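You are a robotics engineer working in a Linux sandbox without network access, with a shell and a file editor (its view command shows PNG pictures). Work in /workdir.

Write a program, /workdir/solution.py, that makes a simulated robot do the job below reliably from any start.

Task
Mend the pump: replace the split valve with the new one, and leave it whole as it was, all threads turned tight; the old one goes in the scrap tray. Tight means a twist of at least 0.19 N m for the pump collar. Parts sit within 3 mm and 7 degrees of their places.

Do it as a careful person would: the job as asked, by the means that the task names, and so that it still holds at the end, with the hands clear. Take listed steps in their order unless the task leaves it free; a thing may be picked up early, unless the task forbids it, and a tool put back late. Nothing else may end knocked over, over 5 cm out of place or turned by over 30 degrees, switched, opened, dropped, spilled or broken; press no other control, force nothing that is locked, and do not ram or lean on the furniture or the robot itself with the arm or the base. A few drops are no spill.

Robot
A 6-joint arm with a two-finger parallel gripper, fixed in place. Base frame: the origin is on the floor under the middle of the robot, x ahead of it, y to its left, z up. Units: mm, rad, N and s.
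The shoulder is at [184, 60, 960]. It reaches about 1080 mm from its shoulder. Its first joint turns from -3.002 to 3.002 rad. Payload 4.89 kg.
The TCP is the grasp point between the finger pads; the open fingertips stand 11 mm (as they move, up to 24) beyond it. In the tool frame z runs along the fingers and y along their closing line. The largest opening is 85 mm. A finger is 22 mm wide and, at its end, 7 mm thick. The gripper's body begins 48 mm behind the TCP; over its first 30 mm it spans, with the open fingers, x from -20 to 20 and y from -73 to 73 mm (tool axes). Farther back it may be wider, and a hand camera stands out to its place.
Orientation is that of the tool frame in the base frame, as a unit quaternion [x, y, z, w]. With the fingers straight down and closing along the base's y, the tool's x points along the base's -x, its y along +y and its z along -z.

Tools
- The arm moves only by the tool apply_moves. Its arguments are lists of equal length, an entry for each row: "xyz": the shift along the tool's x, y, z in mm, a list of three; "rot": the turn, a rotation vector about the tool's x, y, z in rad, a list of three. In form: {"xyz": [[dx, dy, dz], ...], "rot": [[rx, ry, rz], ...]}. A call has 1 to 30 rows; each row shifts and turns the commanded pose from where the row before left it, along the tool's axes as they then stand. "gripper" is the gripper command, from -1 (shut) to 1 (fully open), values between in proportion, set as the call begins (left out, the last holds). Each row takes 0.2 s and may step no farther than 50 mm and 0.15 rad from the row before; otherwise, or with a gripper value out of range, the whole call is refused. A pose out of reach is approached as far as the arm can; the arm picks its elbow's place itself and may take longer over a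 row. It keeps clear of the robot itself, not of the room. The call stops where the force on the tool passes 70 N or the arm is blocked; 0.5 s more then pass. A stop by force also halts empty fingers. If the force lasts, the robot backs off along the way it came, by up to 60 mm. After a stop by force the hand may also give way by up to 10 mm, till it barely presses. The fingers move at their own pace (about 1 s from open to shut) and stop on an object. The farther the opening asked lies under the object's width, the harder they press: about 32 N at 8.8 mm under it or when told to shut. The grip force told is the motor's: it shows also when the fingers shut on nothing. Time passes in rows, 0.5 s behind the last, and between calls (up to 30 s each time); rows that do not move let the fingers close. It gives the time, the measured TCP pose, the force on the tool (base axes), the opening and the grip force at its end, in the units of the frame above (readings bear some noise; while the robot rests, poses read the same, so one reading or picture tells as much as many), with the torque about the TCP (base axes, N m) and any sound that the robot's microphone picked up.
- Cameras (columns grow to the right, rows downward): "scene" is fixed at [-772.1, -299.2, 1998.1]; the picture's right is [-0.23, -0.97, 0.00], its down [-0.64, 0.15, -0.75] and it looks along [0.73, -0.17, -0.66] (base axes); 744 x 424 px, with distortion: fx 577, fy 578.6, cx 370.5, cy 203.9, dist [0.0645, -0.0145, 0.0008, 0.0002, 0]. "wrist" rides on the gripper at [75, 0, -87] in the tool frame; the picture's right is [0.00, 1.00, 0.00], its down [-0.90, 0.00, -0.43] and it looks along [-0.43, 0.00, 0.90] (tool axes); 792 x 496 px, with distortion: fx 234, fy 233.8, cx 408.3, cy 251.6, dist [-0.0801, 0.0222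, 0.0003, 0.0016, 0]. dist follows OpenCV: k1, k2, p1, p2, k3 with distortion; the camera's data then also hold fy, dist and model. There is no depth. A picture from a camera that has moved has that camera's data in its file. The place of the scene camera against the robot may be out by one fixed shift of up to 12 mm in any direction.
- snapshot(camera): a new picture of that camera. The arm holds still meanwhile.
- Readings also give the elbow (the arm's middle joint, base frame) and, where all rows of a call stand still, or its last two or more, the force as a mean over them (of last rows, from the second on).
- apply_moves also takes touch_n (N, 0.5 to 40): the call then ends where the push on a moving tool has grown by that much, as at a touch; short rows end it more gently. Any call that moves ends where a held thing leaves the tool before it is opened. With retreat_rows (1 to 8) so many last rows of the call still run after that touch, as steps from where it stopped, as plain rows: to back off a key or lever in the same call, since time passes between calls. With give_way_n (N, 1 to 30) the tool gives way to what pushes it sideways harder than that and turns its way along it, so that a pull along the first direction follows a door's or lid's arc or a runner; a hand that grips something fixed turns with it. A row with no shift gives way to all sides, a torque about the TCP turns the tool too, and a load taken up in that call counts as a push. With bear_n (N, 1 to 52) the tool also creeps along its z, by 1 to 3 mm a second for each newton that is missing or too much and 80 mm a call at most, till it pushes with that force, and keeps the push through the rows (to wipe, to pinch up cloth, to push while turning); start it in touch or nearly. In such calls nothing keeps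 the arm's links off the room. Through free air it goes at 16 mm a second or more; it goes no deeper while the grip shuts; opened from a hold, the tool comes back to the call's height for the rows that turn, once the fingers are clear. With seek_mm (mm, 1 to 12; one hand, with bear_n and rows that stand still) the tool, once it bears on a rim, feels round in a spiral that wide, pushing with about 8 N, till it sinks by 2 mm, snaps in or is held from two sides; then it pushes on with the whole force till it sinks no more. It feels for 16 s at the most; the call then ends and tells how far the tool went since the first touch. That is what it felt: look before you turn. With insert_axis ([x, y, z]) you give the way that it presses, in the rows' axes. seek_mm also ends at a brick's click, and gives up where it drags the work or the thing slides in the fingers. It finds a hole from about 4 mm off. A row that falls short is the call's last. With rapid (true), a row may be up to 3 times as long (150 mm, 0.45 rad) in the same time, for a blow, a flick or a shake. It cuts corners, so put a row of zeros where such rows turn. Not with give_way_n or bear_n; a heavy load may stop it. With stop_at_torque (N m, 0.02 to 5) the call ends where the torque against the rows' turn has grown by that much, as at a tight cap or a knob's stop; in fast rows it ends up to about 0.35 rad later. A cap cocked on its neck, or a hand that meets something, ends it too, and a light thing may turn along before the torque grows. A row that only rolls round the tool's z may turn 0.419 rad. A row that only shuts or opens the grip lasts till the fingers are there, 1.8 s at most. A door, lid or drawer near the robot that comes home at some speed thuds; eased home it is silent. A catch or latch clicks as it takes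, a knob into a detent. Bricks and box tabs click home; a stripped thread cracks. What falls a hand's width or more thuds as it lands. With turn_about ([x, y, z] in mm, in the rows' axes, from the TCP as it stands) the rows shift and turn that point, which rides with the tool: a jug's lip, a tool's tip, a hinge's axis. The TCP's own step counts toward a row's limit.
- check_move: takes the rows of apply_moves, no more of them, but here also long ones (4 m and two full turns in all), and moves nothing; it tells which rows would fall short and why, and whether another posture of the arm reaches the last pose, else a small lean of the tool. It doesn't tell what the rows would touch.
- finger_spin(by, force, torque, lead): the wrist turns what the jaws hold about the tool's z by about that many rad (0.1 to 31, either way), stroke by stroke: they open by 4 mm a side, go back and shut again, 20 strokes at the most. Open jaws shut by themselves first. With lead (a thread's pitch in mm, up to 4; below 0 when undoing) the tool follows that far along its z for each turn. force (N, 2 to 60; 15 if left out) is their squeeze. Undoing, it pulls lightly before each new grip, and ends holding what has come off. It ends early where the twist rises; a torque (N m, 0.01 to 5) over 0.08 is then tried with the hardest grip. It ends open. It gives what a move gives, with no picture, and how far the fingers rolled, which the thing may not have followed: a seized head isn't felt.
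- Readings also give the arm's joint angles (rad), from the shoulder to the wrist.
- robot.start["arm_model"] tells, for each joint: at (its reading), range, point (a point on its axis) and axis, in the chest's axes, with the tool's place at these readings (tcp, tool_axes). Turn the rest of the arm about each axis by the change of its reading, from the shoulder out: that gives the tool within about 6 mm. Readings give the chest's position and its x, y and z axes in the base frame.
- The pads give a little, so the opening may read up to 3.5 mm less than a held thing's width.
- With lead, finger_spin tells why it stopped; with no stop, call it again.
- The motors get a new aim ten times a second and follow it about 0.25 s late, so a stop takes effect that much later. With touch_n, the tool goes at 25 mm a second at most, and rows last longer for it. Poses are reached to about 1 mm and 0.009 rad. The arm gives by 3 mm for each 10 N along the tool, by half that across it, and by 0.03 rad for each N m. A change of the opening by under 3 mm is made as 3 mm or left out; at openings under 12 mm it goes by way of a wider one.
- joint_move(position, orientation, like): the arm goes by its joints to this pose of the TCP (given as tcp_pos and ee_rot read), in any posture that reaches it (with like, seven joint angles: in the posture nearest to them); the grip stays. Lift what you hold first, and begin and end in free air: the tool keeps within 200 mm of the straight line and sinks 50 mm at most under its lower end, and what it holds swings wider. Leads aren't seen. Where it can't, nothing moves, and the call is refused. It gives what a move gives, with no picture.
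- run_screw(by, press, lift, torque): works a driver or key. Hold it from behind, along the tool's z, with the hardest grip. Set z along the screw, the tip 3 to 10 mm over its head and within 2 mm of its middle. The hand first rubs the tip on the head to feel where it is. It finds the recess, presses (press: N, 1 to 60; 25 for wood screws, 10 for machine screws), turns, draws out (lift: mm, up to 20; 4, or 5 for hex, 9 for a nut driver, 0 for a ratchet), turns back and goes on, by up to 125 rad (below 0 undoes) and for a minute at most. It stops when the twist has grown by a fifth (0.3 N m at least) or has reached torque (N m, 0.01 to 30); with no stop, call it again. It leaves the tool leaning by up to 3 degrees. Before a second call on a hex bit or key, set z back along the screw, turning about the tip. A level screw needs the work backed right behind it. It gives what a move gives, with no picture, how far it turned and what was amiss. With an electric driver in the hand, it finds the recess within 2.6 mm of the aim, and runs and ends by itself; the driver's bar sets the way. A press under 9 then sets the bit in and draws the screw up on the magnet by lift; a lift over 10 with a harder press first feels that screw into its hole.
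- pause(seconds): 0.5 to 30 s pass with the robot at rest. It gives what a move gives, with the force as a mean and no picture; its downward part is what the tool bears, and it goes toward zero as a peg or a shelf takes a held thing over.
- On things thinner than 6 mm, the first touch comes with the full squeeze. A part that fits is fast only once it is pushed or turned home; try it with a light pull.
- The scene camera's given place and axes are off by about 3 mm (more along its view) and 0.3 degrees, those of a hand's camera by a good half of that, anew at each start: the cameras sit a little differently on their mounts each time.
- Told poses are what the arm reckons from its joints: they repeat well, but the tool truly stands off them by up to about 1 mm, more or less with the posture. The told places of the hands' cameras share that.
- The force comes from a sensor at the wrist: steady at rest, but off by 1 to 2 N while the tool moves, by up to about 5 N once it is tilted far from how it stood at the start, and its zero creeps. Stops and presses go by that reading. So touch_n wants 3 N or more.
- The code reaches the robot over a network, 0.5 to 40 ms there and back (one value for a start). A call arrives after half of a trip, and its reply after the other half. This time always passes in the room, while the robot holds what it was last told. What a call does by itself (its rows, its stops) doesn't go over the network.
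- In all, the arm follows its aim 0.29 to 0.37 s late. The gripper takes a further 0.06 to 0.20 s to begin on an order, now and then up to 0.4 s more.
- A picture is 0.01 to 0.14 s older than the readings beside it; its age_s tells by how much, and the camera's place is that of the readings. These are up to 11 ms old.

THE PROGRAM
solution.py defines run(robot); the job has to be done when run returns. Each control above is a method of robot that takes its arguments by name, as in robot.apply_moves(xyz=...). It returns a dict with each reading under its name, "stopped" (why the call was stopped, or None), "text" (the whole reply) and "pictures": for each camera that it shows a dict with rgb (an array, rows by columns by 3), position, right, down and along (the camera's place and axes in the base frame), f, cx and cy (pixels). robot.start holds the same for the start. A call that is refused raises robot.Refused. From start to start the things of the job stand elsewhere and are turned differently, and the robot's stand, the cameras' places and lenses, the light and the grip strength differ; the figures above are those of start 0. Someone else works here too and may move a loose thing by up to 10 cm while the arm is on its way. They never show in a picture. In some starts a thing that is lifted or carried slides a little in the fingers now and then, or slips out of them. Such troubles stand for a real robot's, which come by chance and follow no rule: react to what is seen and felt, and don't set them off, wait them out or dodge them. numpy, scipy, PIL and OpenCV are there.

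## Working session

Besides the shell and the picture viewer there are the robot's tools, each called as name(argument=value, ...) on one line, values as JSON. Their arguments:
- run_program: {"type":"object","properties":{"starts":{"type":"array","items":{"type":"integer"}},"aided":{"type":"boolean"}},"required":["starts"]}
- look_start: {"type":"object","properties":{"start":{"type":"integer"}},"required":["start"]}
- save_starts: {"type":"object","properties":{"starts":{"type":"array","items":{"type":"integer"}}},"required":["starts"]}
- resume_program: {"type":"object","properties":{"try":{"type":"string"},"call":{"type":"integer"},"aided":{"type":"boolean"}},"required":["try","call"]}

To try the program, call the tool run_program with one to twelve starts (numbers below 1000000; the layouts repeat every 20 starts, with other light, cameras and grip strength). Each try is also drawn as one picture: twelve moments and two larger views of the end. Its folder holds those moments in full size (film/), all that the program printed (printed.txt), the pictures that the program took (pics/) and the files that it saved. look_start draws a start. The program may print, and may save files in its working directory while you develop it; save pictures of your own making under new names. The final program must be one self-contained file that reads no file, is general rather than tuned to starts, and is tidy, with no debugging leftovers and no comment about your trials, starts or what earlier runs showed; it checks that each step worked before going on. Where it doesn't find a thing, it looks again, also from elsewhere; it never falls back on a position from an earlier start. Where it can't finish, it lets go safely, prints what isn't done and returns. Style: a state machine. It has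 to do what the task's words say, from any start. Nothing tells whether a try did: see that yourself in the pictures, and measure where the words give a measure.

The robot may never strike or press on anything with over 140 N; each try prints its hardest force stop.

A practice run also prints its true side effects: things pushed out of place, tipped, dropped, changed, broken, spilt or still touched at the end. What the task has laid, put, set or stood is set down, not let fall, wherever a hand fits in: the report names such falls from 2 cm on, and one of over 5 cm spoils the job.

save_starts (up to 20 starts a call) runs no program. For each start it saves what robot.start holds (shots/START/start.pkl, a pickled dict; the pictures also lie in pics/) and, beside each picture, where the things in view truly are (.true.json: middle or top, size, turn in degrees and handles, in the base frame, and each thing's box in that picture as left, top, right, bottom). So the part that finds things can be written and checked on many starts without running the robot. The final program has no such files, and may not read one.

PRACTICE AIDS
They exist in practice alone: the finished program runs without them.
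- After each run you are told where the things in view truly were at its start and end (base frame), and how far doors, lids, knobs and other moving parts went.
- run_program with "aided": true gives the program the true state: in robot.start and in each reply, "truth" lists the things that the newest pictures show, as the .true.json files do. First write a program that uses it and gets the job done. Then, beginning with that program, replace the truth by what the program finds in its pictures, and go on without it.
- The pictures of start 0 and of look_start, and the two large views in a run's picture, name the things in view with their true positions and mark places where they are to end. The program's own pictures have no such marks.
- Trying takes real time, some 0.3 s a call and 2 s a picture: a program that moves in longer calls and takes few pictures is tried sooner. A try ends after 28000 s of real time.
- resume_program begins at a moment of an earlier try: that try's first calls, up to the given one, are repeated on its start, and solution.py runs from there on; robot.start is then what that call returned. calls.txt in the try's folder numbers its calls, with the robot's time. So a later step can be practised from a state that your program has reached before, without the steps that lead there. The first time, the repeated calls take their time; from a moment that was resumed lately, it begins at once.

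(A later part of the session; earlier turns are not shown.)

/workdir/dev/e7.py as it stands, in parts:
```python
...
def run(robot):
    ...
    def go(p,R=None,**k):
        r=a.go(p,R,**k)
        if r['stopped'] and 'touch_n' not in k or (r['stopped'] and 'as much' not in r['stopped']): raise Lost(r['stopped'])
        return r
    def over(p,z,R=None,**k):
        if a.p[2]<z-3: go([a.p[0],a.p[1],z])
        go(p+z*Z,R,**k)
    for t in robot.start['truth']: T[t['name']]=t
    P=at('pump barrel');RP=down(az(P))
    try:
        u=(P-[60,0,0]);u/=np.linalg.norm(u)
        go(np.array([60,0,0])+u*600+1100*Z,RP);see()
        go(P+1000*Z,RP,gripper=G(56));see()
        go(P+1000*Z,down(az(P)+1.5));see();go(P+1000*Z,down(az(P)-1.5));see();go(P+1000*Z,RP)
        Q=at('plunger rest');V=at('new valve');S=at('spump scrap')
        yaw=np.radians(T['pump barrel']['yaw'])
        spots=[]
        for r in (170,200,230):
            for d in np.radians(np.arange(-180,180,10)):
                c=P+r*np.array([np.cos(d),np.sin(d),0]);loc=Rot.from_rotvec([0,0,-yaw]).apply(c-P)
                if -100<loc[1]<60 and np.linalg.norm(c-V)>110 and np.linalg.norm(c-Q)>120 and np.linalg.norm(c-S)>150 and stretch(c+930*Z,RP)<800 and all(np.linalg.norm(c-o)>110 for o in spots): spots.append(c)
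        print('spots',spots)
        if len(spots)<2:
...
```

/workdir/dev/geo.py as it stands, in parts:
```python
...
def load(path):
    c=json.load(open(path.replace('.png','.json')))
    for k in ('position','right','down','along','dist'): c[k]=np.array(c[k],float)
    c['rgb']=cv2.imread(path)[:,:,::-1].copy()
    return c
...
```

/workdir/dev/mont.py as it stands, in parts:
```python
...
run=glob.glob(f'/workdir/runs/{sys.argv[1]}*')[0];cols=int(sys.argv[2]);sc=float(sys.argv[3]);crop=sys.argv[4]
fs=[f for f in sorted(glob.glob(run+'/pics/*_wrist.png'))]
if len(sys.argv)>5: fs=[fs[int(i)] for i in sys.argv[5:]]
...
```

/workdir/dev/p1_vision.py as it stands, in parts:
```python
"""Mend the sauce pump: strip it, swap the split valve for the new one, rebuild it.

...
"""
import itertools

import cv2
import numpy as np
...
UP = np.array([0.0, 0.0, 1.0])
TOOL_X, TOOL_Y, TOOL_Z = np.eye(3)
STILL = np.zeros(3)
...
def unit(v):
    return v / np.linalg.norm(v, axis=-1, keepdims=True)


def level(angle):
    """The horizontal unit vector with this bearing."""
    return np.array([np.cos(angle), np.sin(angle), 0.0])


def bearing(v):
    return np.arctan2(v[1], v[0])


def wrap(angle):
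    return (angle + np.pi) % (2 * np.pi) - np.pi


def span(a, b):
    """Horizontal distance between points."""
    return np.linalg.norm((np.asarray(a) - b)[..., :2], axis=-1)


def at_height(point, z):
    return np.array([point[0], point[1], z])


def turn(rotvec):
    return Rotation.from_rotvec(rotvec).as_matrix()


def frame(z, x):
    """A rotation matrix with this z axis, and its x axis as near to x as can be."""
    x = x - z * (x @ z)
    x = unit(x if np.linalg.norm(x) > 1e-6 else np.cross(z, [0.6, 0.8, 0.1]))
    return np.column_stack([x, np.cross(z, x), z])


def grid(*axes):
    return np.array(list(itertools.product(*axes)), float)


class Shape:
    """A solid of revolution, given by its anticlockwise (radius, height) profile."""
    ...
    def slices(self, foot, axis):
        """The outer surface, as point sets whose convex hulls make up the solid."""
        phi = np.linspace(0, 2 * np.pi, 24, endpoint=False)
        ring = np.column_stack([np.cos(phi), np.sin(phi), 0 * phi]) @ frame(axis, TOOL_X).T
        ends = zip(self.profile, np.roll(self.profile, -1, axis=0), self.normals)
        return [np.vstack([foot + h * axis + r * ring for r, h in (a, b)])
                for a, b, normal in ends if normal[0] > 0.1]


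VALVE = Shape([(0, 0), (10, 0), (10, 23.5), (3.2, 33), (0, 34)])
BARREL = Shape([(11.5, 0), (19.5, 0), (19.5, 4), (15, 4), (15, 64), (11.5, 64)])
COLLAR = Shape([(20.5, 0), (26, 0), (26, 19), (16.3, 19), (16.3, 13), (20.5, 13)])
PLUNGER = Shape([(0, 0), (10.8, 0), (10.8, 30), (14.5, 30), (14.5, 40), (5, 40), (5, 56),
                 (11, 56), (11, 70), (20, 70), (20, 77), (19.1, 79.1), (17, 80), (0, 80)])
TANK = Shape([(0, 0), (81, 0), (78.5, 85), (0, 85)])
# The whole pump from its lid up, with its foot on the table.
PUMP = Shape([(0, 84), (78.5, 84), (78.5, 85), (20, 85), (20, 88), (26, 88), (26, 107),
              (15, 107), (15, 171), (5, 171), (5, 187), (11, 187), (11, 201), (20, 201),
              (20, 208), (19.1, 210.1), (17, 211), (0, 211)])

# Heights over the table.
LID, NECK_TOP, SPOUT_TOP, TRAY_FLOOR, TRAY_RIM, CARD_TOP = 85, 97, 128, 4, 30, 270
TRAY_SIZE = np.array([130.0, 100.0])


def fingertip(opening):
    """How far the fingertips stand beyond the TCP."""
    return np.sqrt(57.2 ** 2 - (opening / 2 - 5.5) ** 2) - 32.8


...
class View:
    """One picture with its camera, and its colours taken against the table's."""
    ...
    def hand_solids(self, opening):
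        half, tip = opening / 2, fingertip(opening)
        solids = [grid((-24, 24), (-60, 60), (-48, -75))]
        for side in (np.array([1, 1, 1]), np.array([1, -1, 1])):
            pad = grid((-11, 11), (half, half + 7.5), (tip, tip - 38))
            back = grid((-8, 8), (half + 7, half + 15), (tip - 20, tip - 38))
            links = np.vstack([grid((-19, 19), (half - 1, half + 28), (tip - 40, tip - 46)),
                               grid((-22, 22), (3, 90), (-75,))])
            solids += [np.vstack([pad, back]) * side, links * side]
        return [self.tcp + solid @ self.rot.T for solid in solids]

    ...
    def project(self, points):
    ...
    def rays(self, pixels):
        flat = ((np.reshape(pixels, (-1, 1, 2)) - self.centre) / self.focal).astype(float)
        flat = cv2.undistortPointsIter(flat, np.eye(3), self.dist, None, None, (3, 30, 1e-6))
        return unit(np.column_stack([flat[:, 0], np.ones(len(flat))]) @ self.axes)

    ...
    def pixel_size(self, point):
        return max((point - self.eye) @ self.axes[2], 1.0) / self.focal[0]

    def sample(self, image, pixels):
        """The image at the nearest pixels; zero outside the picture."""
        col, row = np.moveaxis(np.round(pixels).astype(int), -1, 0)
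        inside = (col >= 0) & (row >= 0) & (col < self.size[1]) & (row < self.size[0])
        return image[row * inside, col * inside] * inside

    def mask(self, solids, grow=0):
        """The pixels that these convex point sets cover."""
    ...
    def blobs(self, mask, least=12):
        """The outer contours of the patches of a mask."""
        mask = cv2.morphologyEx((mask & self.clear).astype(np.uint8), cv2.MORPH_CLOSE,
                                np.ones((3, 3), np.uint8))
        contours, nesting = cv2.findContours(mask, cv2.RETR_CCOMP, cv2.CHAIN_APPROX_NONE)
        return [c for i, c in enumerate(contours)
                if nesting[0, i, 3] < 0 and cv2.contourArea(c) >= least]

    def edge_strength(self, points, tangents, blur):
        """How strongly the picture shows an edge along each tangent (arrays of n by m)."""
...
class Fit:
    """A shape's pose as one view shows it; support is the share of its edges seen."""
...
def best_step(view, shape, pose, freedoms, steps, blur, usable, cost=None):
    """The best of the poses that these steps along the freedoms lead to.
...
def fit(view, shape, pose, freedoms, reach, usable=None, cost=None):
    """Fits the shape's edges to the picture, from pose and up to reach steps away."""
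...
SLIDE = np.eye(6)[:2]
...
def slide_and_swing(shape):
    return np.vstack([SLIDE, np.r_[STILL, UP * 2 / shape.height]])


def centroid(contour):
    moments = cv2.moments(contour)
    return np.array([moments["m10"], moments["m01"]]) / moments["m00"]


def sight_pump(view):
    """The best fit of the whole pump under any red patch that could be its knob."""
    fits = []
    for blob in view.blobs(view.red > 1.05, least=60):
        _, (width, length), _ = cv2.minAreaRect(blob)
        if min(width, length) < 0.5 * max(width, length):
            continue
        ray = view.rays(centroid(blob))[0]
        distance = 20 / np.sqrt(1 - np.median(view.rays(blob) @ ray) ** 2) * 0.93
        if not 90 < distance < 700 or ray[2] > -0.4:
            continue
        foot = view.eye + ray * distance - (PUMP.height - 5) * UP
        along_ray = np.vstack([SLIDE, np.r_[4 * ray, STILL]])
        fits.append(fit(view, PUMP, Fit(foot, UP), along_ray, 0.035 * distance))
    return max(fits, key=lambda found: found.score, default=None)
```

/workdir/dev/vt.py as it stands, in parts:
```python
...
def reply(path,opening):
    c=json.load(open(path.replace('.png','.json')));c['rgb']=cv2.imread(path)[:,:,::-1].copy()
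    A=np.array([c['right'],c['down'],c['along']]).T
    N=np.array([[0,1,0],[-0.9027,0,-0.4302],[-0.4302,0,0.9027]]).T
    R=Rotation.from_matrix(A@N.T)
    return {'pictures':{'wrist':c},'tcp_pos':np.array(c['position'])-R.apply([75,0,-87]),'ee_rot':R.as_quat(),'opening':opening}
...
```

View /workdir/pics/a.png

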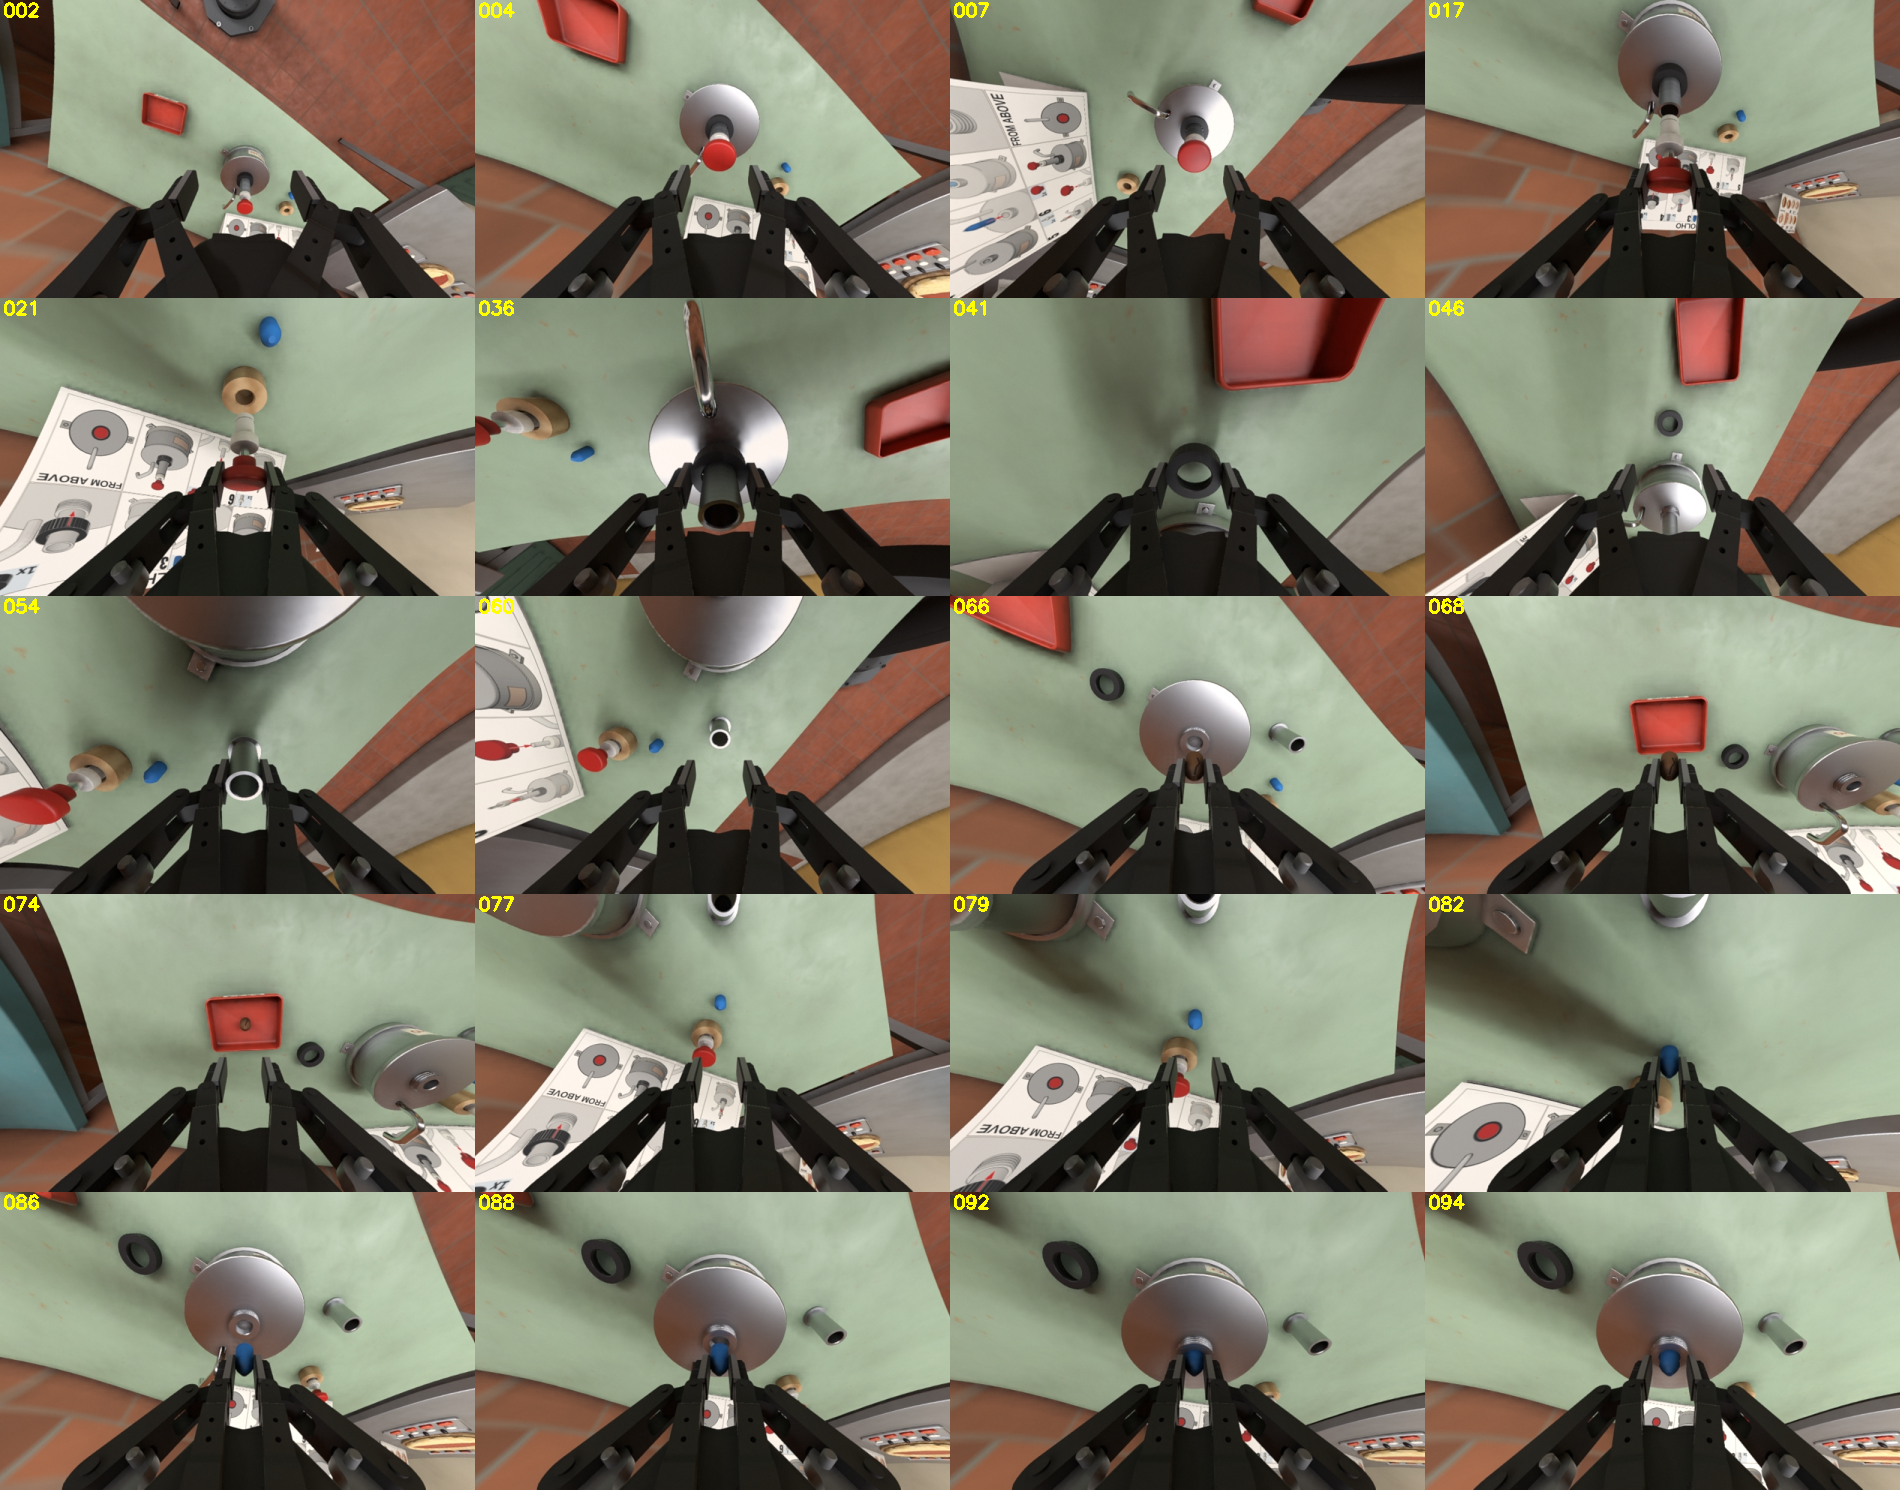

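```bash
cd /workdir/dev; python3 - <<'E'
import pickle,numpy as np
for s in range(20):
    r=pickle.load(open(f'../shots/{s}/start.pkl','rb'))
    if s==0:
        print(r.keys()); 
        am=r['arm_model']; print(am if len(str(am))<1800 else str(am)[:1800])
    print(s,r['chest position'],np.round(r['chest axes'],2).tolist()[0],r['tcp_pos'],r['joint angles'])
E
cat ../runs/010_start3/calls.txt | sed -n '1,3p;98,108p' | cut -c1-200
```

```text
dict_keys(['stopped', 'text', 'clock', 'tcp_pos', 'ee_rot', 'force', 'wrist_torque', 'opening', 'finger_force', 'joint angles', 'elbow', 'chest position', 'chest axes', 'pictures', 'arm_model'])
{'at': [-1.12155, 0.04433, 0.0, 1.44147, 1.48615, 1.57062, -1.12172], 'range': [[-2.96706, 2.96706], [-1.65806, 1.95477], [0.0, 0.0], [0.03491, 2.86234], [-1.15192, 4.76475], [-2.96706, 2.96706], [-3.05433, 3.05433]], 'point': [[60.0, 0.0, 0.0], [184.3, 59.9, 0.0], [184.3, 59.9, 0.0], [74.5, -14.0, 424.6], [244.1, -365.8, 457.9], [358.5, -310.7, 457.9], [402.0, -400.8, 357.9]], 'axis': [[0.0, 0.0, 1.0], [0.9008, 0.4342, 0.0], [0.0, 0.0, 0.0], [0.9008, 0.4342, 0.0], [-0.9008, -0.4342, 0.0], [-0.4342, 0.9008, -0.0004], [0.0004, -0.0002, -1.0]], 'slides': [False, False, False, False, False, False, False], 'tcp': [402.0, -400.8, 215.8], 'tool_axes': [[-1.0, -0.0002, -0.0004], [-0.0002, 1.0, -0.0002], [0.0004, -0.0002, -1.0]]}
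0 [-0.0, -0.0, 960.0] [1.0, 0.0, 0.0] [402.0, -401.1, 1175.9] [-1.122, 0.044, 0.0, 1.442, 1.487, 1.571, -1.122]
1 [-0.0, -0.1, 960.1] [1.0, 0.0, 0.0] [-1.5, -484.0, 1188.8] [-1.976, -0.047, 0.0, 1.499, 1.452, 1.571, -1.977]
2 [-0.2, 0.0, 960.1] [1.0, 0.0, 0.0] [68.6, -486.2, 1165.8] [-1.833, -0.054, 0.0, 1.566, 1.51, 1.571, -1.833]
3 [0.0, -0.0, 960.1] [1.0, -0.0, 0.0] [180.1, -482.7, 1143.2] [-1.6, -0.031, 0.0, 1.602, 1.571, 1.571, -1.6]
4 [-0.0, -0.0, 960.1] [1.0, 0.0, 0.0] [196.7, -431.8, 1204.5] [-1.566, -0.127, 0.0, 1.532, 1.405, 1.571, -1.564]
5 [-0.1, -0.2, 960.0] [1.0, 0.0, 0.0] [131.0, -545.1, 1143.7] [-1.688, 0.098, 0.0, 1.466, 1.562, 1.571, -1.689]
6 [-0.0, 0.1, 960.1] [1.0, 0.0, 0.0] [529.5, -118.7, 1145.6] [-0.529, -0.063, 0.0, 1.625, 1.562, 1.571, -0.531]
7 [-0.1, 0.0, 959.9] [1.0, 0.0, 0.0] [26.7, -473.7, 1182.3] [-1.927, -0.082, 0.0, 1.548, 1.468, 1.571, -1.927]
8 [0.1, 0.0, 960.0] [1.0, 0.0, 0.0] [552.1, -93.6, 1115.6] [-0.459, -0.019, 0.0, 1.66, 1.639, 1.571, -0.459]
9 [-0.2, 0.2, 959.9] [1.0, 0.0, 0.0] [123.1, -570.7, 1127.1] [-1.696, 0.157, 0.0, 1.44, 1.597, 1.571, -1.696]
10 [-0.1, -0.1, 959.9] [1.0, 0.0, 0.0] [16.6, -459.5, 1115.7] [-1.958, -0.117, 0.0, 1.751, 1.634, 1.571, -1.958]
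11 [0.1, 0.2, 960.0] [1.0, 0.0, 0.0] [376.8, -450.4, 1154.3] [-1.204, 0.099, 0.0, 1.436, 1.536, 1.571, -1.203]
12 [0.1, 0.1, 959.9] [1.0, -0.0, 0.0] [76.3, 554.9, 1119.2] [1.299, 0.112, 0.0, 1.513, 1.625, 1.571, 1.299]
13 [0.1, 0.0, 959.9] [1.0, 0.0, 0.0] [107.6, -469.7, 1178.1] [-1.758, -0.087, 0.0, 1.564, 1.477, 1.573, -1.758]
14 [-0.0, -0.1, 960.0] [1.0, 0.0, 0.0] [469.1, 254.7, 1133.1] [0.276, -0.068, 0.0, 1.663, 1.595, 1.571, 0.276]
15 [0.0, -0.2, 959.9] [1.0, 0.0, 0.0] [139.2, -486.8, 1123.3] [-1.684, -0.038, 0.0, 1.658, 1.616, 1.571, -1.684]
16 [-0.1, -0.1, 959.9] [1.0, 0.0, 0.0] [142.1, -509.3, 1205.5] [-1.674, 0.028, 0.0, 1.382, 1.407, 1.569, -1.676]
17 [-0.0, -0.1, 960.0] [1.0, 0.0, 0.0] [469.1, -322.1, 1122.5] [-0.927, 0.028, 0.0, 1.595, 1.623, 1.571, -0.929]
18 [0.0, 0.1, 960.1] [1.0, 0.0, 0.0] [530.6, -182.3, 1209.5] [-0.641, -0.002, 0.0, 1.403, 1.405, 1.569, -0.639]
19 [-0.0, -0.0, 960.1] [1.0, 0.0, 0.0] [362.9, -420.3, 1123.5] [-1.208, 0.019, 0.0, 1.6, 1.623, 1.571, -1.21]
1 3.1 s apply_moves
2 3.1 s snapshot
3 4.8 s apply_moves
```

```bash
cd /workdir/dev; python3 - <<'E'
s=open('p1_vision.py').read()
s=s.replace("import itertools\n\nimport cv2","import collections\nimport enum\nimport itertools\n\nimport cv2")
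s=s.replace('''        solids = [grid((-24, 24), (-60, 60), (-48, -75))]
''','''        solids = [np.vstack([grid((-9, 9), (-60, 60), (-48,)), grid((-22, 22), (-60, 60), (-56, -75))])]
''')
s=s.replace('''            links = np.vstack([grid((-19, 19), (half - 1, half + 28), (tip - 40, tip - 46)),
                               grid((-22, 22), (3, 90), (-75,))])''','''            links = np.vstack([grid((-19, 19), (half + 1, half + 28), (tip - 40, tip - 46)),
                               grid((-22, 22), (5, 90), (-75,))])''')
s=s.replace('''        return [np.vstack([foot + h * axis + r * ring for r, h in (a, b)])
                for a, b, normal in ends if normal[0] > 0.1]
''','''        return [np.vstack([foot + h * axis + r * ring for r, h in (a, b)])
                for a, b, normal in ends if normal[0] > 0.1]

    def rest(self, point, axis):
        """Where the foot is when the solid rests with its middle over point."""
        radii, heights = self.profile.T
        lowest = np.min(heights * axis[2] - radii * np.hypot(axis[0], axis[1]))
        return point - at_height(axis, 0) * self.height / 2 - lowest * UP
''')
i=s.index('def sight_pump')
s=s[:i]+'''def fit_pump(view, foot, reach):
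    """Fits the whole pump sideways and along the line of sight to its knob."""
    ray = unit(foot + PUMP.height * UP - view.eye)
    return fit(view, PUMP, Fit(foot, UP), np.vstack([SLIDE, np.r_[4 * ray, STILL]]), reach)


def sight_pump(view):
    """The best fit of the whole pump under any red patch that could be its knob."""
    guesses = []
    for redness in (1.0, 1.2, 1.4):
        for blob in view.blobs(view.red > redness, least=60):
            _, (width, length), _ = cv2.minAreaRect(blob)
            if width * length > 1.7 * cv2.contourArea(blob) or not 0.5 < width / length < 2:
                continue
            ray = view.rays(centroid(blob))[0]
            distance = 0.93 * 20 / np.sqrt(1 - np.median(view.rays(blob) @ ray) ** 2)
            foot = view.eye + ray * distance - (PUMP.height - 5) * UP
            if (ray[2] < -0.4 and abs(foot[2] - WORKTOP) < 150
                    and all(np.linalg.norm(foot - other) > 15 for other, _ in guesses)):
                guesses.append((foot, 0.035 * distance))
    fits = [fit_pump(view, foot, reach) for foot, reach in guesses]
    return max(fits, key=lambda found: found.score, default=None)
'''
s=s.replace("# Heights over the table.","WORKTOP = 750.0    # a usual table height, to aim the first look\n# Heights over the table.")
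open('p1_vision.py','w').write(s)
E
cat > p2_arm.py <<'E'


# ---------------------------------------------------------------- the arm

BASE = np.array([60.0, 0.0, 960.0])    # on the first joint's axis, at shoulder height
REACH = 808.0                          # upper arm and forearm, just short of straight
MAX_ROLL = 2.85
TRAVEL_STEP, CARRY_STEP, FEEL_STEP = 40.0, 20.0, 2.5    # mm for each row
TOUCH = 4.0

Pose = collections.namedtuple("Pose", "tcp rot")


class Mishap(Exception):
    """A step did not work out."""


def wrist_joints(tcp, along):
    """The middles of the three wrist joints, from the hand back."""
    last = tcp - 242 * along
    heading = bearing(last - BASE) - np.arcsin(134 / max(span(last, BASE), 135))
    side = level(heading + np.pi / 2)
    middle = last - 100 * unit(np.cross(along, side))
    return last, middle, middle - 134 * side


def overreach(tcp, along):
    return np.linalg.norm(wrist_joints(tcp, along)[2] - BASE) - REACH


def rolled(tcp, along, roll):
    """The pose that points along this way, with the last joint at roll."""
    last, middle, _ = wrist_joints(tcp, along)
    return Pose(tcp, frame(along, middle - last) @ turn(roll * TOOL_Z))


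def roll_of(pose):
    return bearing(pose.rot[:, 0] @ rolled(pose.tcp, pose.rot[:, 2], 0).rot)


def reachable(pose):
    return overreach(pose.tcp, pose.rot[:, 2]) <= 0 and abs(roll_of(pose)) < MAX_ROLL


def drawn_in(tcp, along, roll):
    """Like rolled, but drawn in towards the robot as far as the reach demands."""
    for _ in range(3):
        tcp = tcp - level(bearing(tcp - BASE)) * 1.1 * max(overreach(tcp, along), 0)
    return rolled(tcp, along, roll)


def viewpoint(tcp, roll=0.0, lean=0.0):
    """A pose that looks down from tcp, leaning outwards where that is far off."""
    lean = np.clip(overreach(tcp, -UP) / 250, lean, 0.5)
    return drawn_in(tcp, np.sin(lean) * level(bearing(tcp - BASE)) - np.cos(lean) * UP, roll)


def raised(pose, by):
    return Pose(pose.tcp + by * UP, pose.rot)


def sweep(start, end, z, step):
    """Poses at height z, on an arc round the robot from over start to over end."""
    first, last = (np.r_[bearing(p.tcp - BASE), span(p.tcp, BASE), roll_of(p), p.rot[:, 2]]
                   for p in (start, end))
    change = last - first
    change[0] = wrap(change[0])
    length = np.hypot(change[0] * max(first[1], last[1]), change[1])
    turning = abs(change[0]) + abs(change[2]) + np.linalg.norm(change[3:])
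    shares = np.linspace(0, 1, int(max(length / step, turning / 0.13)) + 2)
    return [drawn_in(at_height(BASE + radius * level(angle), z), unit(np.array(along)), roll)
            for angle, radius, roll, *along in first + np.outer(shares, change)]


def hand_points(pose, opening):
    """Points on the fingers, gripper, camera and wrist that could meet something."""
    half, tip = opening / 2, fingertip(opening)
    finger = np.vstack([grid((-11, 0, 11), (half, half + 7), (tip, tip - 12)),
                        grid((-9, 0, 9), (half + 15,), (tip - 20,)),
                        grid((-19, -6, 6, 19), (half + 14, half + 28), (tip - 40,)),
                        grid((-20, -7, 7, 20), np.linspace(6, 72, 6), (-52,))])
    ring = np.array([level(a) for a in np.linspace(0, 2 * np.pi, 16, endpoint=False)])
    local = np.vstack([finger, finger * [1, -1, 1], 40 * ring - 80 * TOOL_Z, 45 * ring - 140 * TOOL_Z,
                       grid((55, 76, 97), (-24, 0, 24), (-72, -110))])
    housing = np.vstack([62 * ring - 30 * UP, 35 * ring - 62 * UP])
    return np.vstack([pose.tcp + local @ pose.rot.T]
                     + [joint + housing for joint in wrist_joints(pose.tcp, pose.rot[:, 2])])


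class Arm:
    """The robot's controls and its latest readings."""

    def __init__(self, robot):
        self.robot = robot
        self.held = None
        self.read(robot.start)

    def read(self, reply):
        """Takes in a reply, and raises a mishap if the part in the hand has gone."""
        self.pose = Pose(np.array(reply["tcp_pos"], float),
                         Rotation.from_quat(reply["ee_rot"]).as_matrix())
        self.opening, self.squeeze = reply["opening"], reply["finger_force"]
        self.twist = -np.array(reply["wrist_torque"]) @ self.pose.rot[:, 2]
        self.stopped = reply["stopped"]
        if self.held and (self.opening < self.held.width - 6 or "left the tool" in reply["text"]):
            part, self.held = self.held, None
            part.lose(self.pose)
            raise Mishap(f"the {part.name} slipped out of the fingers")
        return reply

    def rows(self, poses, step):
        """The shifts and turns that lead straight from pose to pose."""
        tcp, rot = self.pose
        for pose in poses:
            shift, rotvec = pose.tcp - tcp, Rotation.from_matrix(rot.T @ pose.rot).as_rotvec()
            count = int(max(np.linalg.norm(shift) / step, np.linalg.norm(rotvec) / 0.145)) + 1
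            for _ in range(count):
                yield (shift @ rot / count).tolist(), (rotvec / count).tolist()
                rot = rot @ turn(rotvec / count)
            tcp = pose.tcp

    def follow(self, poses, step, **options):
        """Moves through the poses, and tells whether it was stopped on the way."""
        rows = list(self.rows(poses, step)) + [([0, 0, 0], [0, 0, 0])]
        for first in range(0, len(rows), 30):
            shifts, turns = zip(*rows[first:first + 30])
            self.read(self.robot.apply_moves(xyz=list(shifts), rot=list(turns), **options))
            if self.stopped:
                return True
        return False

    def move(self, *poses):
        """Moves through free air."""
        if self.follow(poses, 1.05 * (CARRY_STEP if self.held else TRAVEL_STEP)):
            raise Mishap(f"the arm was stopped: {self.stopped}")

    def settle(self, pose):
        """Makes up the last millimetres to a pose."""
        for _ in range(2):
            if np.linalg.norm(pose.tcp - self.pose.tcp) > 0.3:
                self.move(pose)

    def feel(self, pose, step=FEEL_STEP, force=TOUCH):
        """Moves slowly towards a pose, and tells whether it touched something first."""
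        return self.follow([pose], step, touch_n=force)

    def stand(self, rows, **options):
        self.read(self.robot.apply_moves(xyz=[[0, 0, 0]] * rows, rot=[[0, 0, 0]] * rows, **options))

    def open_to(self, opening):
        self.held = None
        if abs(opening - self.opening) > 2 or self.squeeze > 2:
            self.stand(1, gripper=opening / 42.5 - 1)

    def shut(self):
        self.stand(1, gripper=-1)

    def holds(self, width):
        return self.squeeze > 5 and width - 4.5 < self.opening < width + 2.5

    def spin(self, **options):
        self.held = None
        self.read(self.robot.finger_spin(force=30, **options))

    def snapshot(self, camera):
        return self.read(self.robot.snapshot(camera=camera))
E
cat > p3_bench.py <<'E'


# ---------------------------------------------------------------- the parts and the table

UPRIGHT, LYING, INVERTED = "upright", "lying", "inverted"


def attitude(axis):
    return UPRIGHT if axis[2] > 0.7 else INVERTED if axis[2] < -0.7 else LYING


def is_blue(view):
    return view.blue - view.red > 0.7


def is_brown(view):
    return (view.red > 0.25) & (view.red < 0.9) & (view.blue < -0.1) & (view.light < -0.3)


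def is_black(view):
    return (view.light < -0.8) & (np.hypot(view.red, view.blue) < 0.45)


def is_red(view):
    return view.red > 0.9


def is_steel(view):
    return ~view.table & (np.hypot(view.red, view.blue) < 0.45)


class Part:
    """A loose part: how it looks, where to grip it, and where it is thought to be.

    colour picks its pixels, of which its outline holds at least the given share.
    seat is its foot's height over the table in the pump, and entry that of the
    first rim which it passes on its way there. grips gives, for each way that it
    can rest, the height along it and the width at which it is gripped; bite is
    how far the fingertips go past that height. slope is its axis's rise when it lies.
    """

    def __init__(self, name, shape, colour, share, seat, entry, grips, bite, slope=0.0):
        self.name, self.shape, self.colour, self.share = name, shape, colour, share
        self.seat, self.entry, self.grips, self.bite, self.slope = seat, entry, grips, bite, slope
        self.opening = 2 * shape.radius + 13
        self.pose = None        # where it was last seen, put or lost
        self.known = False      # whether it is thought to be there still
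        self.seated = False
        self.in_hand = None     # its pose in the tool frame, while it is held
        self.width = 0.0        # its width between the fingers

    @property
    def middle(self):
        return self.pose.foot + self.pose.axis * self.shape.height / 2

    def solids(self, pose=None):
        pose = pose or self.pose
        return self.shape.slices(pose.foot, pose.axis)

    def held_at(self, hand):
        return Fit(hand.tcp + hand.rot @ self.in_hand.foot, hand.rot @ self.in_hand.axis)

    def grasp(self, hand, pose):
        """Notes its pose in the hand, where the fingers have centred it."""
        foot, axis = (pose.foot - hand.tcp) @ hand.rot, pose.axis @ hand.rot
        self.in_hand = Fit(foot * [1, 0, 1], unit(axis * [1, 0, 1]))
        self.known = self.seated = False

    def lose(self, hand):
        self.pose = self.held_at(hand)

    def resting_axes(self, way, across):
        """The axes, square to across, with which it rests in this way."""
        if way != LYING:
            return [UP if way == UPRIGHT else -UP]
        return [sign * np.cos(self.slope) * np.cross(UP, across) + np.sin(self.slope) * UP
                for sign in (1, -1)]

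    def freedoms(self, axis):
        return slide_and_swing(self.shape) if attitude(axis) == LYING else SLIDE

    def coloured(self, view, pose):
        """The share of its outline at this pose that has its colour."""
        inside = view.mask(self.solids(pose)) & view.clear
        return self.colour(view)[inside].sum() / max(inside.sum(), 1)

    def matches(self, view, found):
        return found.support > 0.6 and found.score > 0.75 and self.coloured(view, found) > self.share


def pump_parts():
    valve = dict(shape=VALVE, seat=LID, entry=NECK_TOP, bite=6.2,
                 grips={UPRIGHT: (22, 20), LYING: (13.5, 20)})
    return (Part("plunger", PLUNGER, is_red, 0.15, seat=131, entry=161, bite=15.5, slope=0.131,
                 grips={UPRIGHT: (75, 40), LYING: (35, 29), INVERTED: (35, 29)}),
            Part("collar", COLLAR, is_black, 0.4, seat=88, entry=161, bite=5.6,
                 grips={UPRIGHT: (13, 52), LYING: (13, 52), INVERTED: (6, 52)}),
            Part("barrel", BARREL, is_steel, 0.15, seat=NECK_TOP, entry=119, bite=15.6, slope=-0.075,
                 grips={UPRIGHT: (50, 30), LYING: (38, 30), INVERTED: (26, 30)}),
            Part("split valve", colour=is_brown, share=0.3, **valve),
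            Part("new valve", colour=is_blue, share=0.5, **valve))


Tray = collections.namedtuple("Tray", "middle corners")


class Bench:
    """The table round the pump, as a map of cells, and the things on it."""

    CELL, HALF = 4.0, 150
    LEVELS = (0, 12, 32, 60, 100, 150, 210)

    def __init__(self, pump, parts):
        self.pump, self.parts = pump, parts
        self.spout = self.tray = None
        steps = np.arange(-self.HALF, self.HALF + 1) * self.CELL
        self.offsets = np.dstack([*np.meshgrid(steps, steps), np.zeros((len(steps),) * 2)])
        self.radii = np.linalg.norm(self.offsets, axis=2)
        self.filled = np.full(self.radii.shape, CARD_TOP, np.float32)
        self.top = np.zeros(self.radii.shape, bool)
        self.clutter = self.filled

    @property
    def cells(self):
        return self.pump + self.offsets

    def index(self, points):
        """The columns and rows of the cells under these points."""
        steps = np.round((points - self.pump)[..., :2] / self.CELL).astype(np.int32)
        return np.clip(steps + self.HALF, 0, 2 * self.HALF)

    def under(self, layer, points):
        col, row = np.moveaxis(self.index(points), -1, 0)
        return layer[row, col]

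    def footprint(self, points):
        layer = np.zeros(self.radii.shape, np.uint8)
        return cv2.fillConvexPoly(layer, cv2.convexHull(self.index(points)), 1) > 0

    def fixed_solids(self):
        """The tank with its neck and spout."""
        solids = TANK.slices(self.pump, UP) + NECK.slices(self.pump, UP)
        if self.spout is not None:
            axes = frame(UP, level(self.spout))
            solids += [self.pump + grid(*box) @ axes.T for box in SPOUT_BOXES]
        return solids

    def tray_solid(self):
        return np.vstack([self.tray.corners, self.tray.corners + TRAY_RIM * UP])

    def loose(self, but=None):
        return [part for part in self.parts if part.known and part is not but]

    def carve(self, view):
        """Clears the map of whatever the table shows through in this view."""
        small = [solid for part in self.loose() if not part.seated for solid in part.solids()]
        small += [self.tray_solid()] if self.tray else []
        through = (view.table | view.mask(small, grow=3)) & ~view.mask(self.fixed_solids(), grow=2)
        near = span(self.cells, view.eye) < 2.2 * (view.eye[2] - self.pump[2])
        for height in self.LEVELS:
            doubtful = near & (self.filled > height)
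            free = view.sample(through, view.project(self.cells[doubtful] + height * UP))
            self.filled[doubtful] = np.where(free, height, self.filled[doubtful])
        bare = cv2.morphologyEx((self.filled == 0).astype(np.uint8), cv2.MORPH_OPEN, np.ones((3, 3)))
        patches, _ = cv2.findContours(bare, cv2.RETR_EXTERNAL, cv2.CHAIN_APPROX_SIMPLE)
        if patches:
            hull = cv2.convexHull(max(patches, key=cv2.contourArea))
            self.top = cv2.fillConvexPoly(0 * bare, hull, 1) > 0
        aisle = ~self.top & (span(self.cells, BASE) < span(self.pump, BASE))
        self.clutter = cv2.morphologyEx(np.where(aisle | (self.radii < 112), 0, self.filled),
                                        cv2.MORPH_OPEN, np.ones((3, 3)))

    def relief(self, but=None):
        """The height over the table of whatever stands on each cell."""
        relief = np.maximum(self.clutter, np.float32(LUG_TOP) * (self.radii < LUG_RADIUS))
        solids = self.fixed_solids() + [s for part in self.loose(but) for s in part.solids()]
        if self.tray:
            rim = self.tray.corners + TRAY_RIM * UP
            solids += list(np.stack([rim, np.roll(rim, 1, axis=0)], axis=1))
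        for solid in solids:
            covered = self.footprint(solid)
            relief[covered] = np.maximum(relief[covered], solid[:, 2].max() - self.pump[2])
        return relief

    def widened(self, relief, margin):
        size = 2 * round(margin / self.CELL) + 1
        return cv2.dilate(relief, cv2.getStructuringElement(cv2.MORPH_ELLIPSE, (size, size)))

    def depth(self, relief, points):
        """How far the deepest of these points lies under the relief."""
        return np.max(self.pump[2] + self.under(relief, points) - points[:, 2])

    def distance(self, mask):
        """How far each cell is from the nearest one outside the mask."""
        padded = np.pad(mask, 1).astype(np.uint8)
        return self.CELL * cv2.distanceTransform(padded, cv2.DIST_L2, 5)[1:-1, 1:-1]

    def free_spots(self, part):
        """Places to stand a part, the best first: roomy, near, and far from the edges."""
        room, inland = self.distance(self.relief(part) == 0), self.distance(self.top)
        radius = span(self.cells, BASE)
        cost = (self.radii + 5 * np.maximum(105 - room, 0) + 2 * np.maximum(210 - inland, 0)
                + 3 * np.maximum(radius - 760, 0) + 3 * np.maximum(480 - radius, 0))
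        cost[(room < 45) | (inland < 60)] = np.inf
        while np.isfinite(cost.min()):
            spot = self.cells[np.unravel_index(np.argmin(cost), cost.shape)]
            yield spot
            cost[span(self.cells, spot) < 70] = np.inf

    def floors(self):
        """The cells on which a part could come to rest: table, lid and tray."""
        in_tray = self.footprint(self.tray.corners) if self.tray else np.zeros_like(self.top)
        table = self.top & (self.radii > TANK.radius) & ~in_tray & (self.clutter < 60)
        return [self.cells[table], self.cells[in_tray] + TRAY_FLOOR * UP,
                self.cells[(self.radii > 25) & (self.radii < 75)] + LID * UP]

    def sight_spout(self, views):
        """The bearing in which all views show the two edges of the spout's arm."""
        angles = np.linspace(0, 2 * np.pi, 180, endpoint=False)
        axes = np.array([frame(UP, level(angle)).T for angle in angles])
        points = self.pump + SPOUT_EDGES @ axes
        tangents = np.broadcast_to(axes[:, :1], points.shape)
        seen = [np.log1p(view.edge_strength(points, tangents, 1.0) / 0.04)
                * view.sample(view.clear, view.project(points)) for view in views]
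        return angles[np.argmax(np.mean(seen, axis=(0, 2)))]

    def sight_tray(self, view):
        """The red box of the tray's size that stands on the table, or None."""
        red = is_red(view) & view.clear
        box = self.top.copy()
        for height in (0, TRAY_RIM):
            box &= view.sample(red, view.project(self.cells + height * UP))
        box = cv2.morphologyEx(box.astype(np.uint8), cv2.MORPH_CLOSE, np.ones((3, 3)))
        for contour in cv2.findContours(box, cv2.RETR_EXTERNAL, cv2.CHAIN_APPROX_SIMPLE)[0]:
            centre, sides, angle = cv2.minAreaRect(contour)
            sides = (np.array(sides) + 1) * self.CELL
            if np.abs(np.sort(sides)[::-1] - TRAY_SIZE).max() < 16:
                size = TRAY_SIZE if sides[0] > sides[1] else TRAY_SIZE[::-1]
                corners = cv2.boxPoints((centre, tuple(size / self.CELL), angle))
                corners = self.pump + np.pad(corners - self.HALF, ((0, 0), (0, 1))) * self.CELL
                return Tray(corners.mean(axis=0), corners)
        return None

    def unclaimed(self, view, part, raised):
        """The pixels that neither the hand nor another known thing takes up."""
        solids = [solid for other in self.loose(part) for solid in other.solids()]
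        solids += NECK.slices(self.pump + LID * UP, UP)[:0] if raised else self.fixed_solids()
        return view.clear & ~view.mask(solids, grow=1)

    def confirm(self, view, part, reach):
        """The part's fit within reach of where it is thought to be, or None."""
        usable = self.unclaimed(view, part, part.middle[2] > self.pump[2] + LID)
        found = fit(view, part.shape, part.pose, part.freedoms(part.pose.axis), reach, usable)
        return found if part.matches(view, found) else None

    def search(self, view, part, near, radius):
        """The part's best fit on any floor within radius of near, or None."""
        axes = [axis for way in part.grips for angle in np.arange(12 if way == LYING else 1)
                for axis in part.resting_axes(way, level(angle * np.pi / 12))]
        window = (int(35 / view.pixel_size(at_height(view.tcp, self.pump[2]))) | 1,) * 2
        rough = []
        for floor in self.floors():
            floor = floor[span(floor, near) < radius]
            if len(floor) == 0:
                continue
            usable = self.unclaimed(view, part, floor[0, 2] > self.pump[2] + TRAY_RIM)
            density = cv2.blur((part.colour(view) & usable).astype(np.float32), window)
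            for axis in axes:
                feet = part.shape.rest(floor, axis)
                marks = feet + axis * part.grips[UPRIGHT][0]
                feet = feet[view.sample(density, view.project(marks)) > 0.12]
                tiles = np.round(feet[:, :2] / 56) @ [1, 1000]
                for tile in np.unique(tiles):
                    group = feet[tiles == tile]
                    start = Fit(group.mean(axis=0), axis)
                    steps = (group - start.foot)[:, :2]
                    rough.append((best_step(view, part.shape, start, SLIDE, steps, 2.0, usable), usable))
        rough.sort(key=lambda entry: -entry[0].score)
        fits = [fit(view, part.shape, pose, part.freedoms(pose.axis), 5, usable)
                for pose, usable in rough[:14]]
        fits = [found for found in fits if part.matches(view, found)]
        return max(fits, key=lambda found: found.score, default=None)
E
python3 - <<'E'
s=open('/workdir/dev/p1_vision.py').read()
s=s.replace("# The whole pump from its lid up","NECK = Shape([(0, 84), (19.7, 84), (19.7, 97), (0, 97)])\n# The whole pump from its lid up")
s=s.replace("TRAY_SIZE = np.array([130.0, 100.0])\n","""TRAY_SIZE = np.array([130.0, 100.0])
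LUG_RADIUS, LUG_TOP = 102, 8
# The spout's riser and arm, and points on the arm's edges; x runs out from the pump's axis.
SPOUT_BOXES = (((53, 67), (-7, 7), (LID, SPOUT_TOP)), ((53, 138), (-7, 7), (105, SPOUT_TOP)))
SPOUT_EDGES = grid(np.linspace(75, 115, 11), (-4.5, 4.5), (121,))
""")
open('/workdir/dev/p1_vision.py','w').write(s)
s=open('/workdir/dev/p3_bench.py').read()
s=s.replace("        solids += NECK.slices(self.pump + LID * UP, UP)[:0] if raised else self.fixed_solids()\n","        solids += [] if on_pump else self.fixed_solids()\n").replace("def unclaimed(self, view, part, raised)","def unclaimed(self, view, part, on_pump)")
open('/workdir/dev/p3_bench.py','w').write(s)
E
cat > /tmp/t1.py <<'E'
import sys;sys.path.insert(0,'/workdir/dev')
exec(open('/workdir/dev/p1_vision.py').read()+open('/workdir/dev/p2_arm.py').read()+open('/workdir/dev/p3_bench.py').read())
import json,time,glob
from vt import reply,draw,tile
ims=[]
for s in (0,1,3,6,12):
    d=f'/workdir/runs/010_start{s}/pics/'
    fs=sorted(glob.glob(d+'*_wrist.png'))
    tr={t['name']:t for t in json.load(open(f'/workdir/shots/{s}/pics/000_scene.true.json'))['things']}
    vs=[View(reply(f,o)) for f,o in zip(fs[1:5],(85,56,56,56))]
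    t=time.time();f=sight_pump(vs[0]);print(s,np.round(f.foot,1),round(f.score,2),tr['pump barrel']['centre'],round(time.time()-t,1))
    P=np.array(tr['pump barrel']['centre']);P[2]=740
    parts=pump_parts();b=Bench(P,parts)
    b.spout=b.sight_spout(vs[1:]);print(' spout',round(np.degrees(b.spout)),(tr['pump barrel']['yaw']+90)%360)
    t=time.time()
    for v in vs:b.carve(v)
    print(' carve',round(time.time()-t,1))
    for v in vs:
        t=time.time();T=b.sight_tray(v);b.tray=T or b.tray;f=b.search(v,parts[4],P,500)
        print('  tray',T and np.round(T.middle),tr.get('spump scrap',{}).get('top'),'valve',f and (np.round(f.foot,1),np.round(f.axis,1),round(f.score,2),round(f.support,2)),tr.get('new valve',{}).get('centre'),round(time.time()-t,1))
        if f and (not parts[4].known or f.score>parts[4].pose.score): parts[4].pose=f;parts[4].known=True
    for v in vs:b.carve(v)
    r=b.relief();im=cv2.applyColorMap(np.clip(np.sqrt(r/270)*255,0,255).astype(np.uint8),cv2.COLORMAP_VIRIDIS);im[~b.top]//=2
    for p in parts[:3]:
        sp=next(b.free_spots(p));p.pose=Fit(sp,UP);p.known=True;cv2.circle(im,tuple(b.index(sp).tolist()),4,(0,0,255),-1)
    ims.append(cv2.resize(im[::-1],None,fx=1.5,fy=1.5))
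tile(ims,3)
E
python3 /tmp/t1.py
```

```text
0 [ 523.4 -652.8  729. ] 1.5 [520.0, -645.0, 869.0] 0.9
 spout 270 270.0
 carve 0.2
  tray [ 203. -638.  740.] [203.0, -638.0, 744.0] valve (array([ 754.5, -649.8,  740. ]), array([0., 0., 1.]), np.float64(1.32), np.float64(0.77)) [757.0, -648.0, 757.0] 0.5
  tray None [203.0, -638.0, 744.0] valve (array([ 753.5, -650.3,  740. ]), array([0., 0., 1.]), np.float64(1.84), np.float64(1.0)) [757.0, -648.0, 757.0] 0.7
  tray None [203.0, -638.0, 744.0] valve None [757.0, -648.0, 757.0] 0.1
  tray None [203.0, -638.0, 744.0] valve (array([ 753.2, -649.1,  740. ]), array([0., 0., 1.]), np.float64(1.75), np.float64(1.0)) [757.0, -648.0, 757.0] 0.8
1 [ 568.8 -593.   739.2] 1.62 [570.0, -595.0, 869.0] 0.7
 spout 270 270.0
 carve 0.2
  tray [ 398. -704.  740.] [399.0, -704.0, 744.0] valve (array([ 631.2, -469.1,  740. ]), array([0., 0., 1.]), np.float64(1.94), np.float64(1.0)) [632.0, -470.0, 757.0] 0.5
  tray [ 398. -704.  740.] [399.0, -704.0, 744.0] valve (array([ 631.3, -469.6,  740. ]), array([0., 0., 1.]), np.float64(2.11), np.float64(1.0)) [632.0, -470.0, 757.0] 0.7
  tray None [399.0, -704.0, 744.0] valve (array([ 631. , -472.3,  740. ]), array([0., 0., 1.]), np.float64(2.17), np.float64(1.0)) [632.0, -470.0, 757.0] 0.7
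  tray None [399.0, -704.0, 744.0] valve (array([ 633. , -469.6,  740. ]), array([0., 0., 1.]), np.float64(2.06), np.float64(1.0)) [632.0, -470.0, 757.0] 0.8
3 [ 648.3 -409.2  735.1] 1.51 [647.0, -407.0, 869.0] 1.0
 spout 314 315.0
 carve 0.2
  tray [ 561. -731.  740.] [562.0, -726.0, 744.0] valve None None 0.5
  tray [ 559. -733.  740.] [562.0, -726.0, 744.0] valve None None 0.6
  tray None [562.0, -726.0, 744.0] valve None None 0.6
  tray None [562.0, -726.0, 744.0] valve (array([ 762. , -375.5,  740. ]), array([0., 0., 1.]), np.float64(1.66), np.float64(1.0)) None 0.8
6 [546.2 369.9 739.4] 1.64 [545.0, 370.0, 869.0] 0.5
 spout 2 0.0
 carve 0.2
  tray [653.  26. 740.] [650.0, 30.0, 744.0] valve (array([549.9, 545.5, 740. ]), array([0., 0., 1.]), np.float64(1.85), np.float64(1.0)) [549.0, 546.0, 757.0] 0.5
  tray [653.  25. 740.] [650.0, 30.0, 744.0] valve (array([550.5, 546.3, 740. ]), array([0., 0., 1.]), np.float64(1.88), np.float64(1.0)) [549.0, 546.0, 757.0] 0.8
  tray None [650.0, 30.0, 744.0] valve None [549.0, 546.0, 757.0] 0.1
  tray None [650.0, 30.0, 744.0] valve (array([548.5, 545.9, 740. ]), array([0., 0., 1.]), np.float64(1.81), np.float64(1.0)) [549.0, 546.0, 757.0] 0.8
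12 [528.9 543.9 737.6] 1.6 [530.0, 545.0, 869.0] 0.5
 spout 90 90.0
 carve 0.2
  tray None [727.0, 519.0, 744.0] valve (array([367.3, 551.3, 750. ]), array([ 0.2, -1. ,  0. ]), np.float64(0.98), np.float64(0.62)) [371.0, 543.0, 757.0] 0.5
  tray None [727.0, 519.0, 744.0] valve (array([370. , 542.1, 740. ]), array([0., 0., 1.]), np.float64(1.72), np.float64(1.0)) [371.0, 543.0, 757.0] 0.7
  tray None [727.0, 519.0, 744.0] valve (array([371.7, 542.2, 740. ]), array([0., 0., 1.]), np.float64(1.84), np.float64(1.0)) [371.0, 543.0, 757.0] 0.6
  tray None [727.0, 519.0, 744.0] valve (array([369.9, 543.1, 740. ]), array([0., 0., 1.]), np.float64(1.87), np.float64(1.0)) [371.0, 543.0, 757.0] 0.7
```

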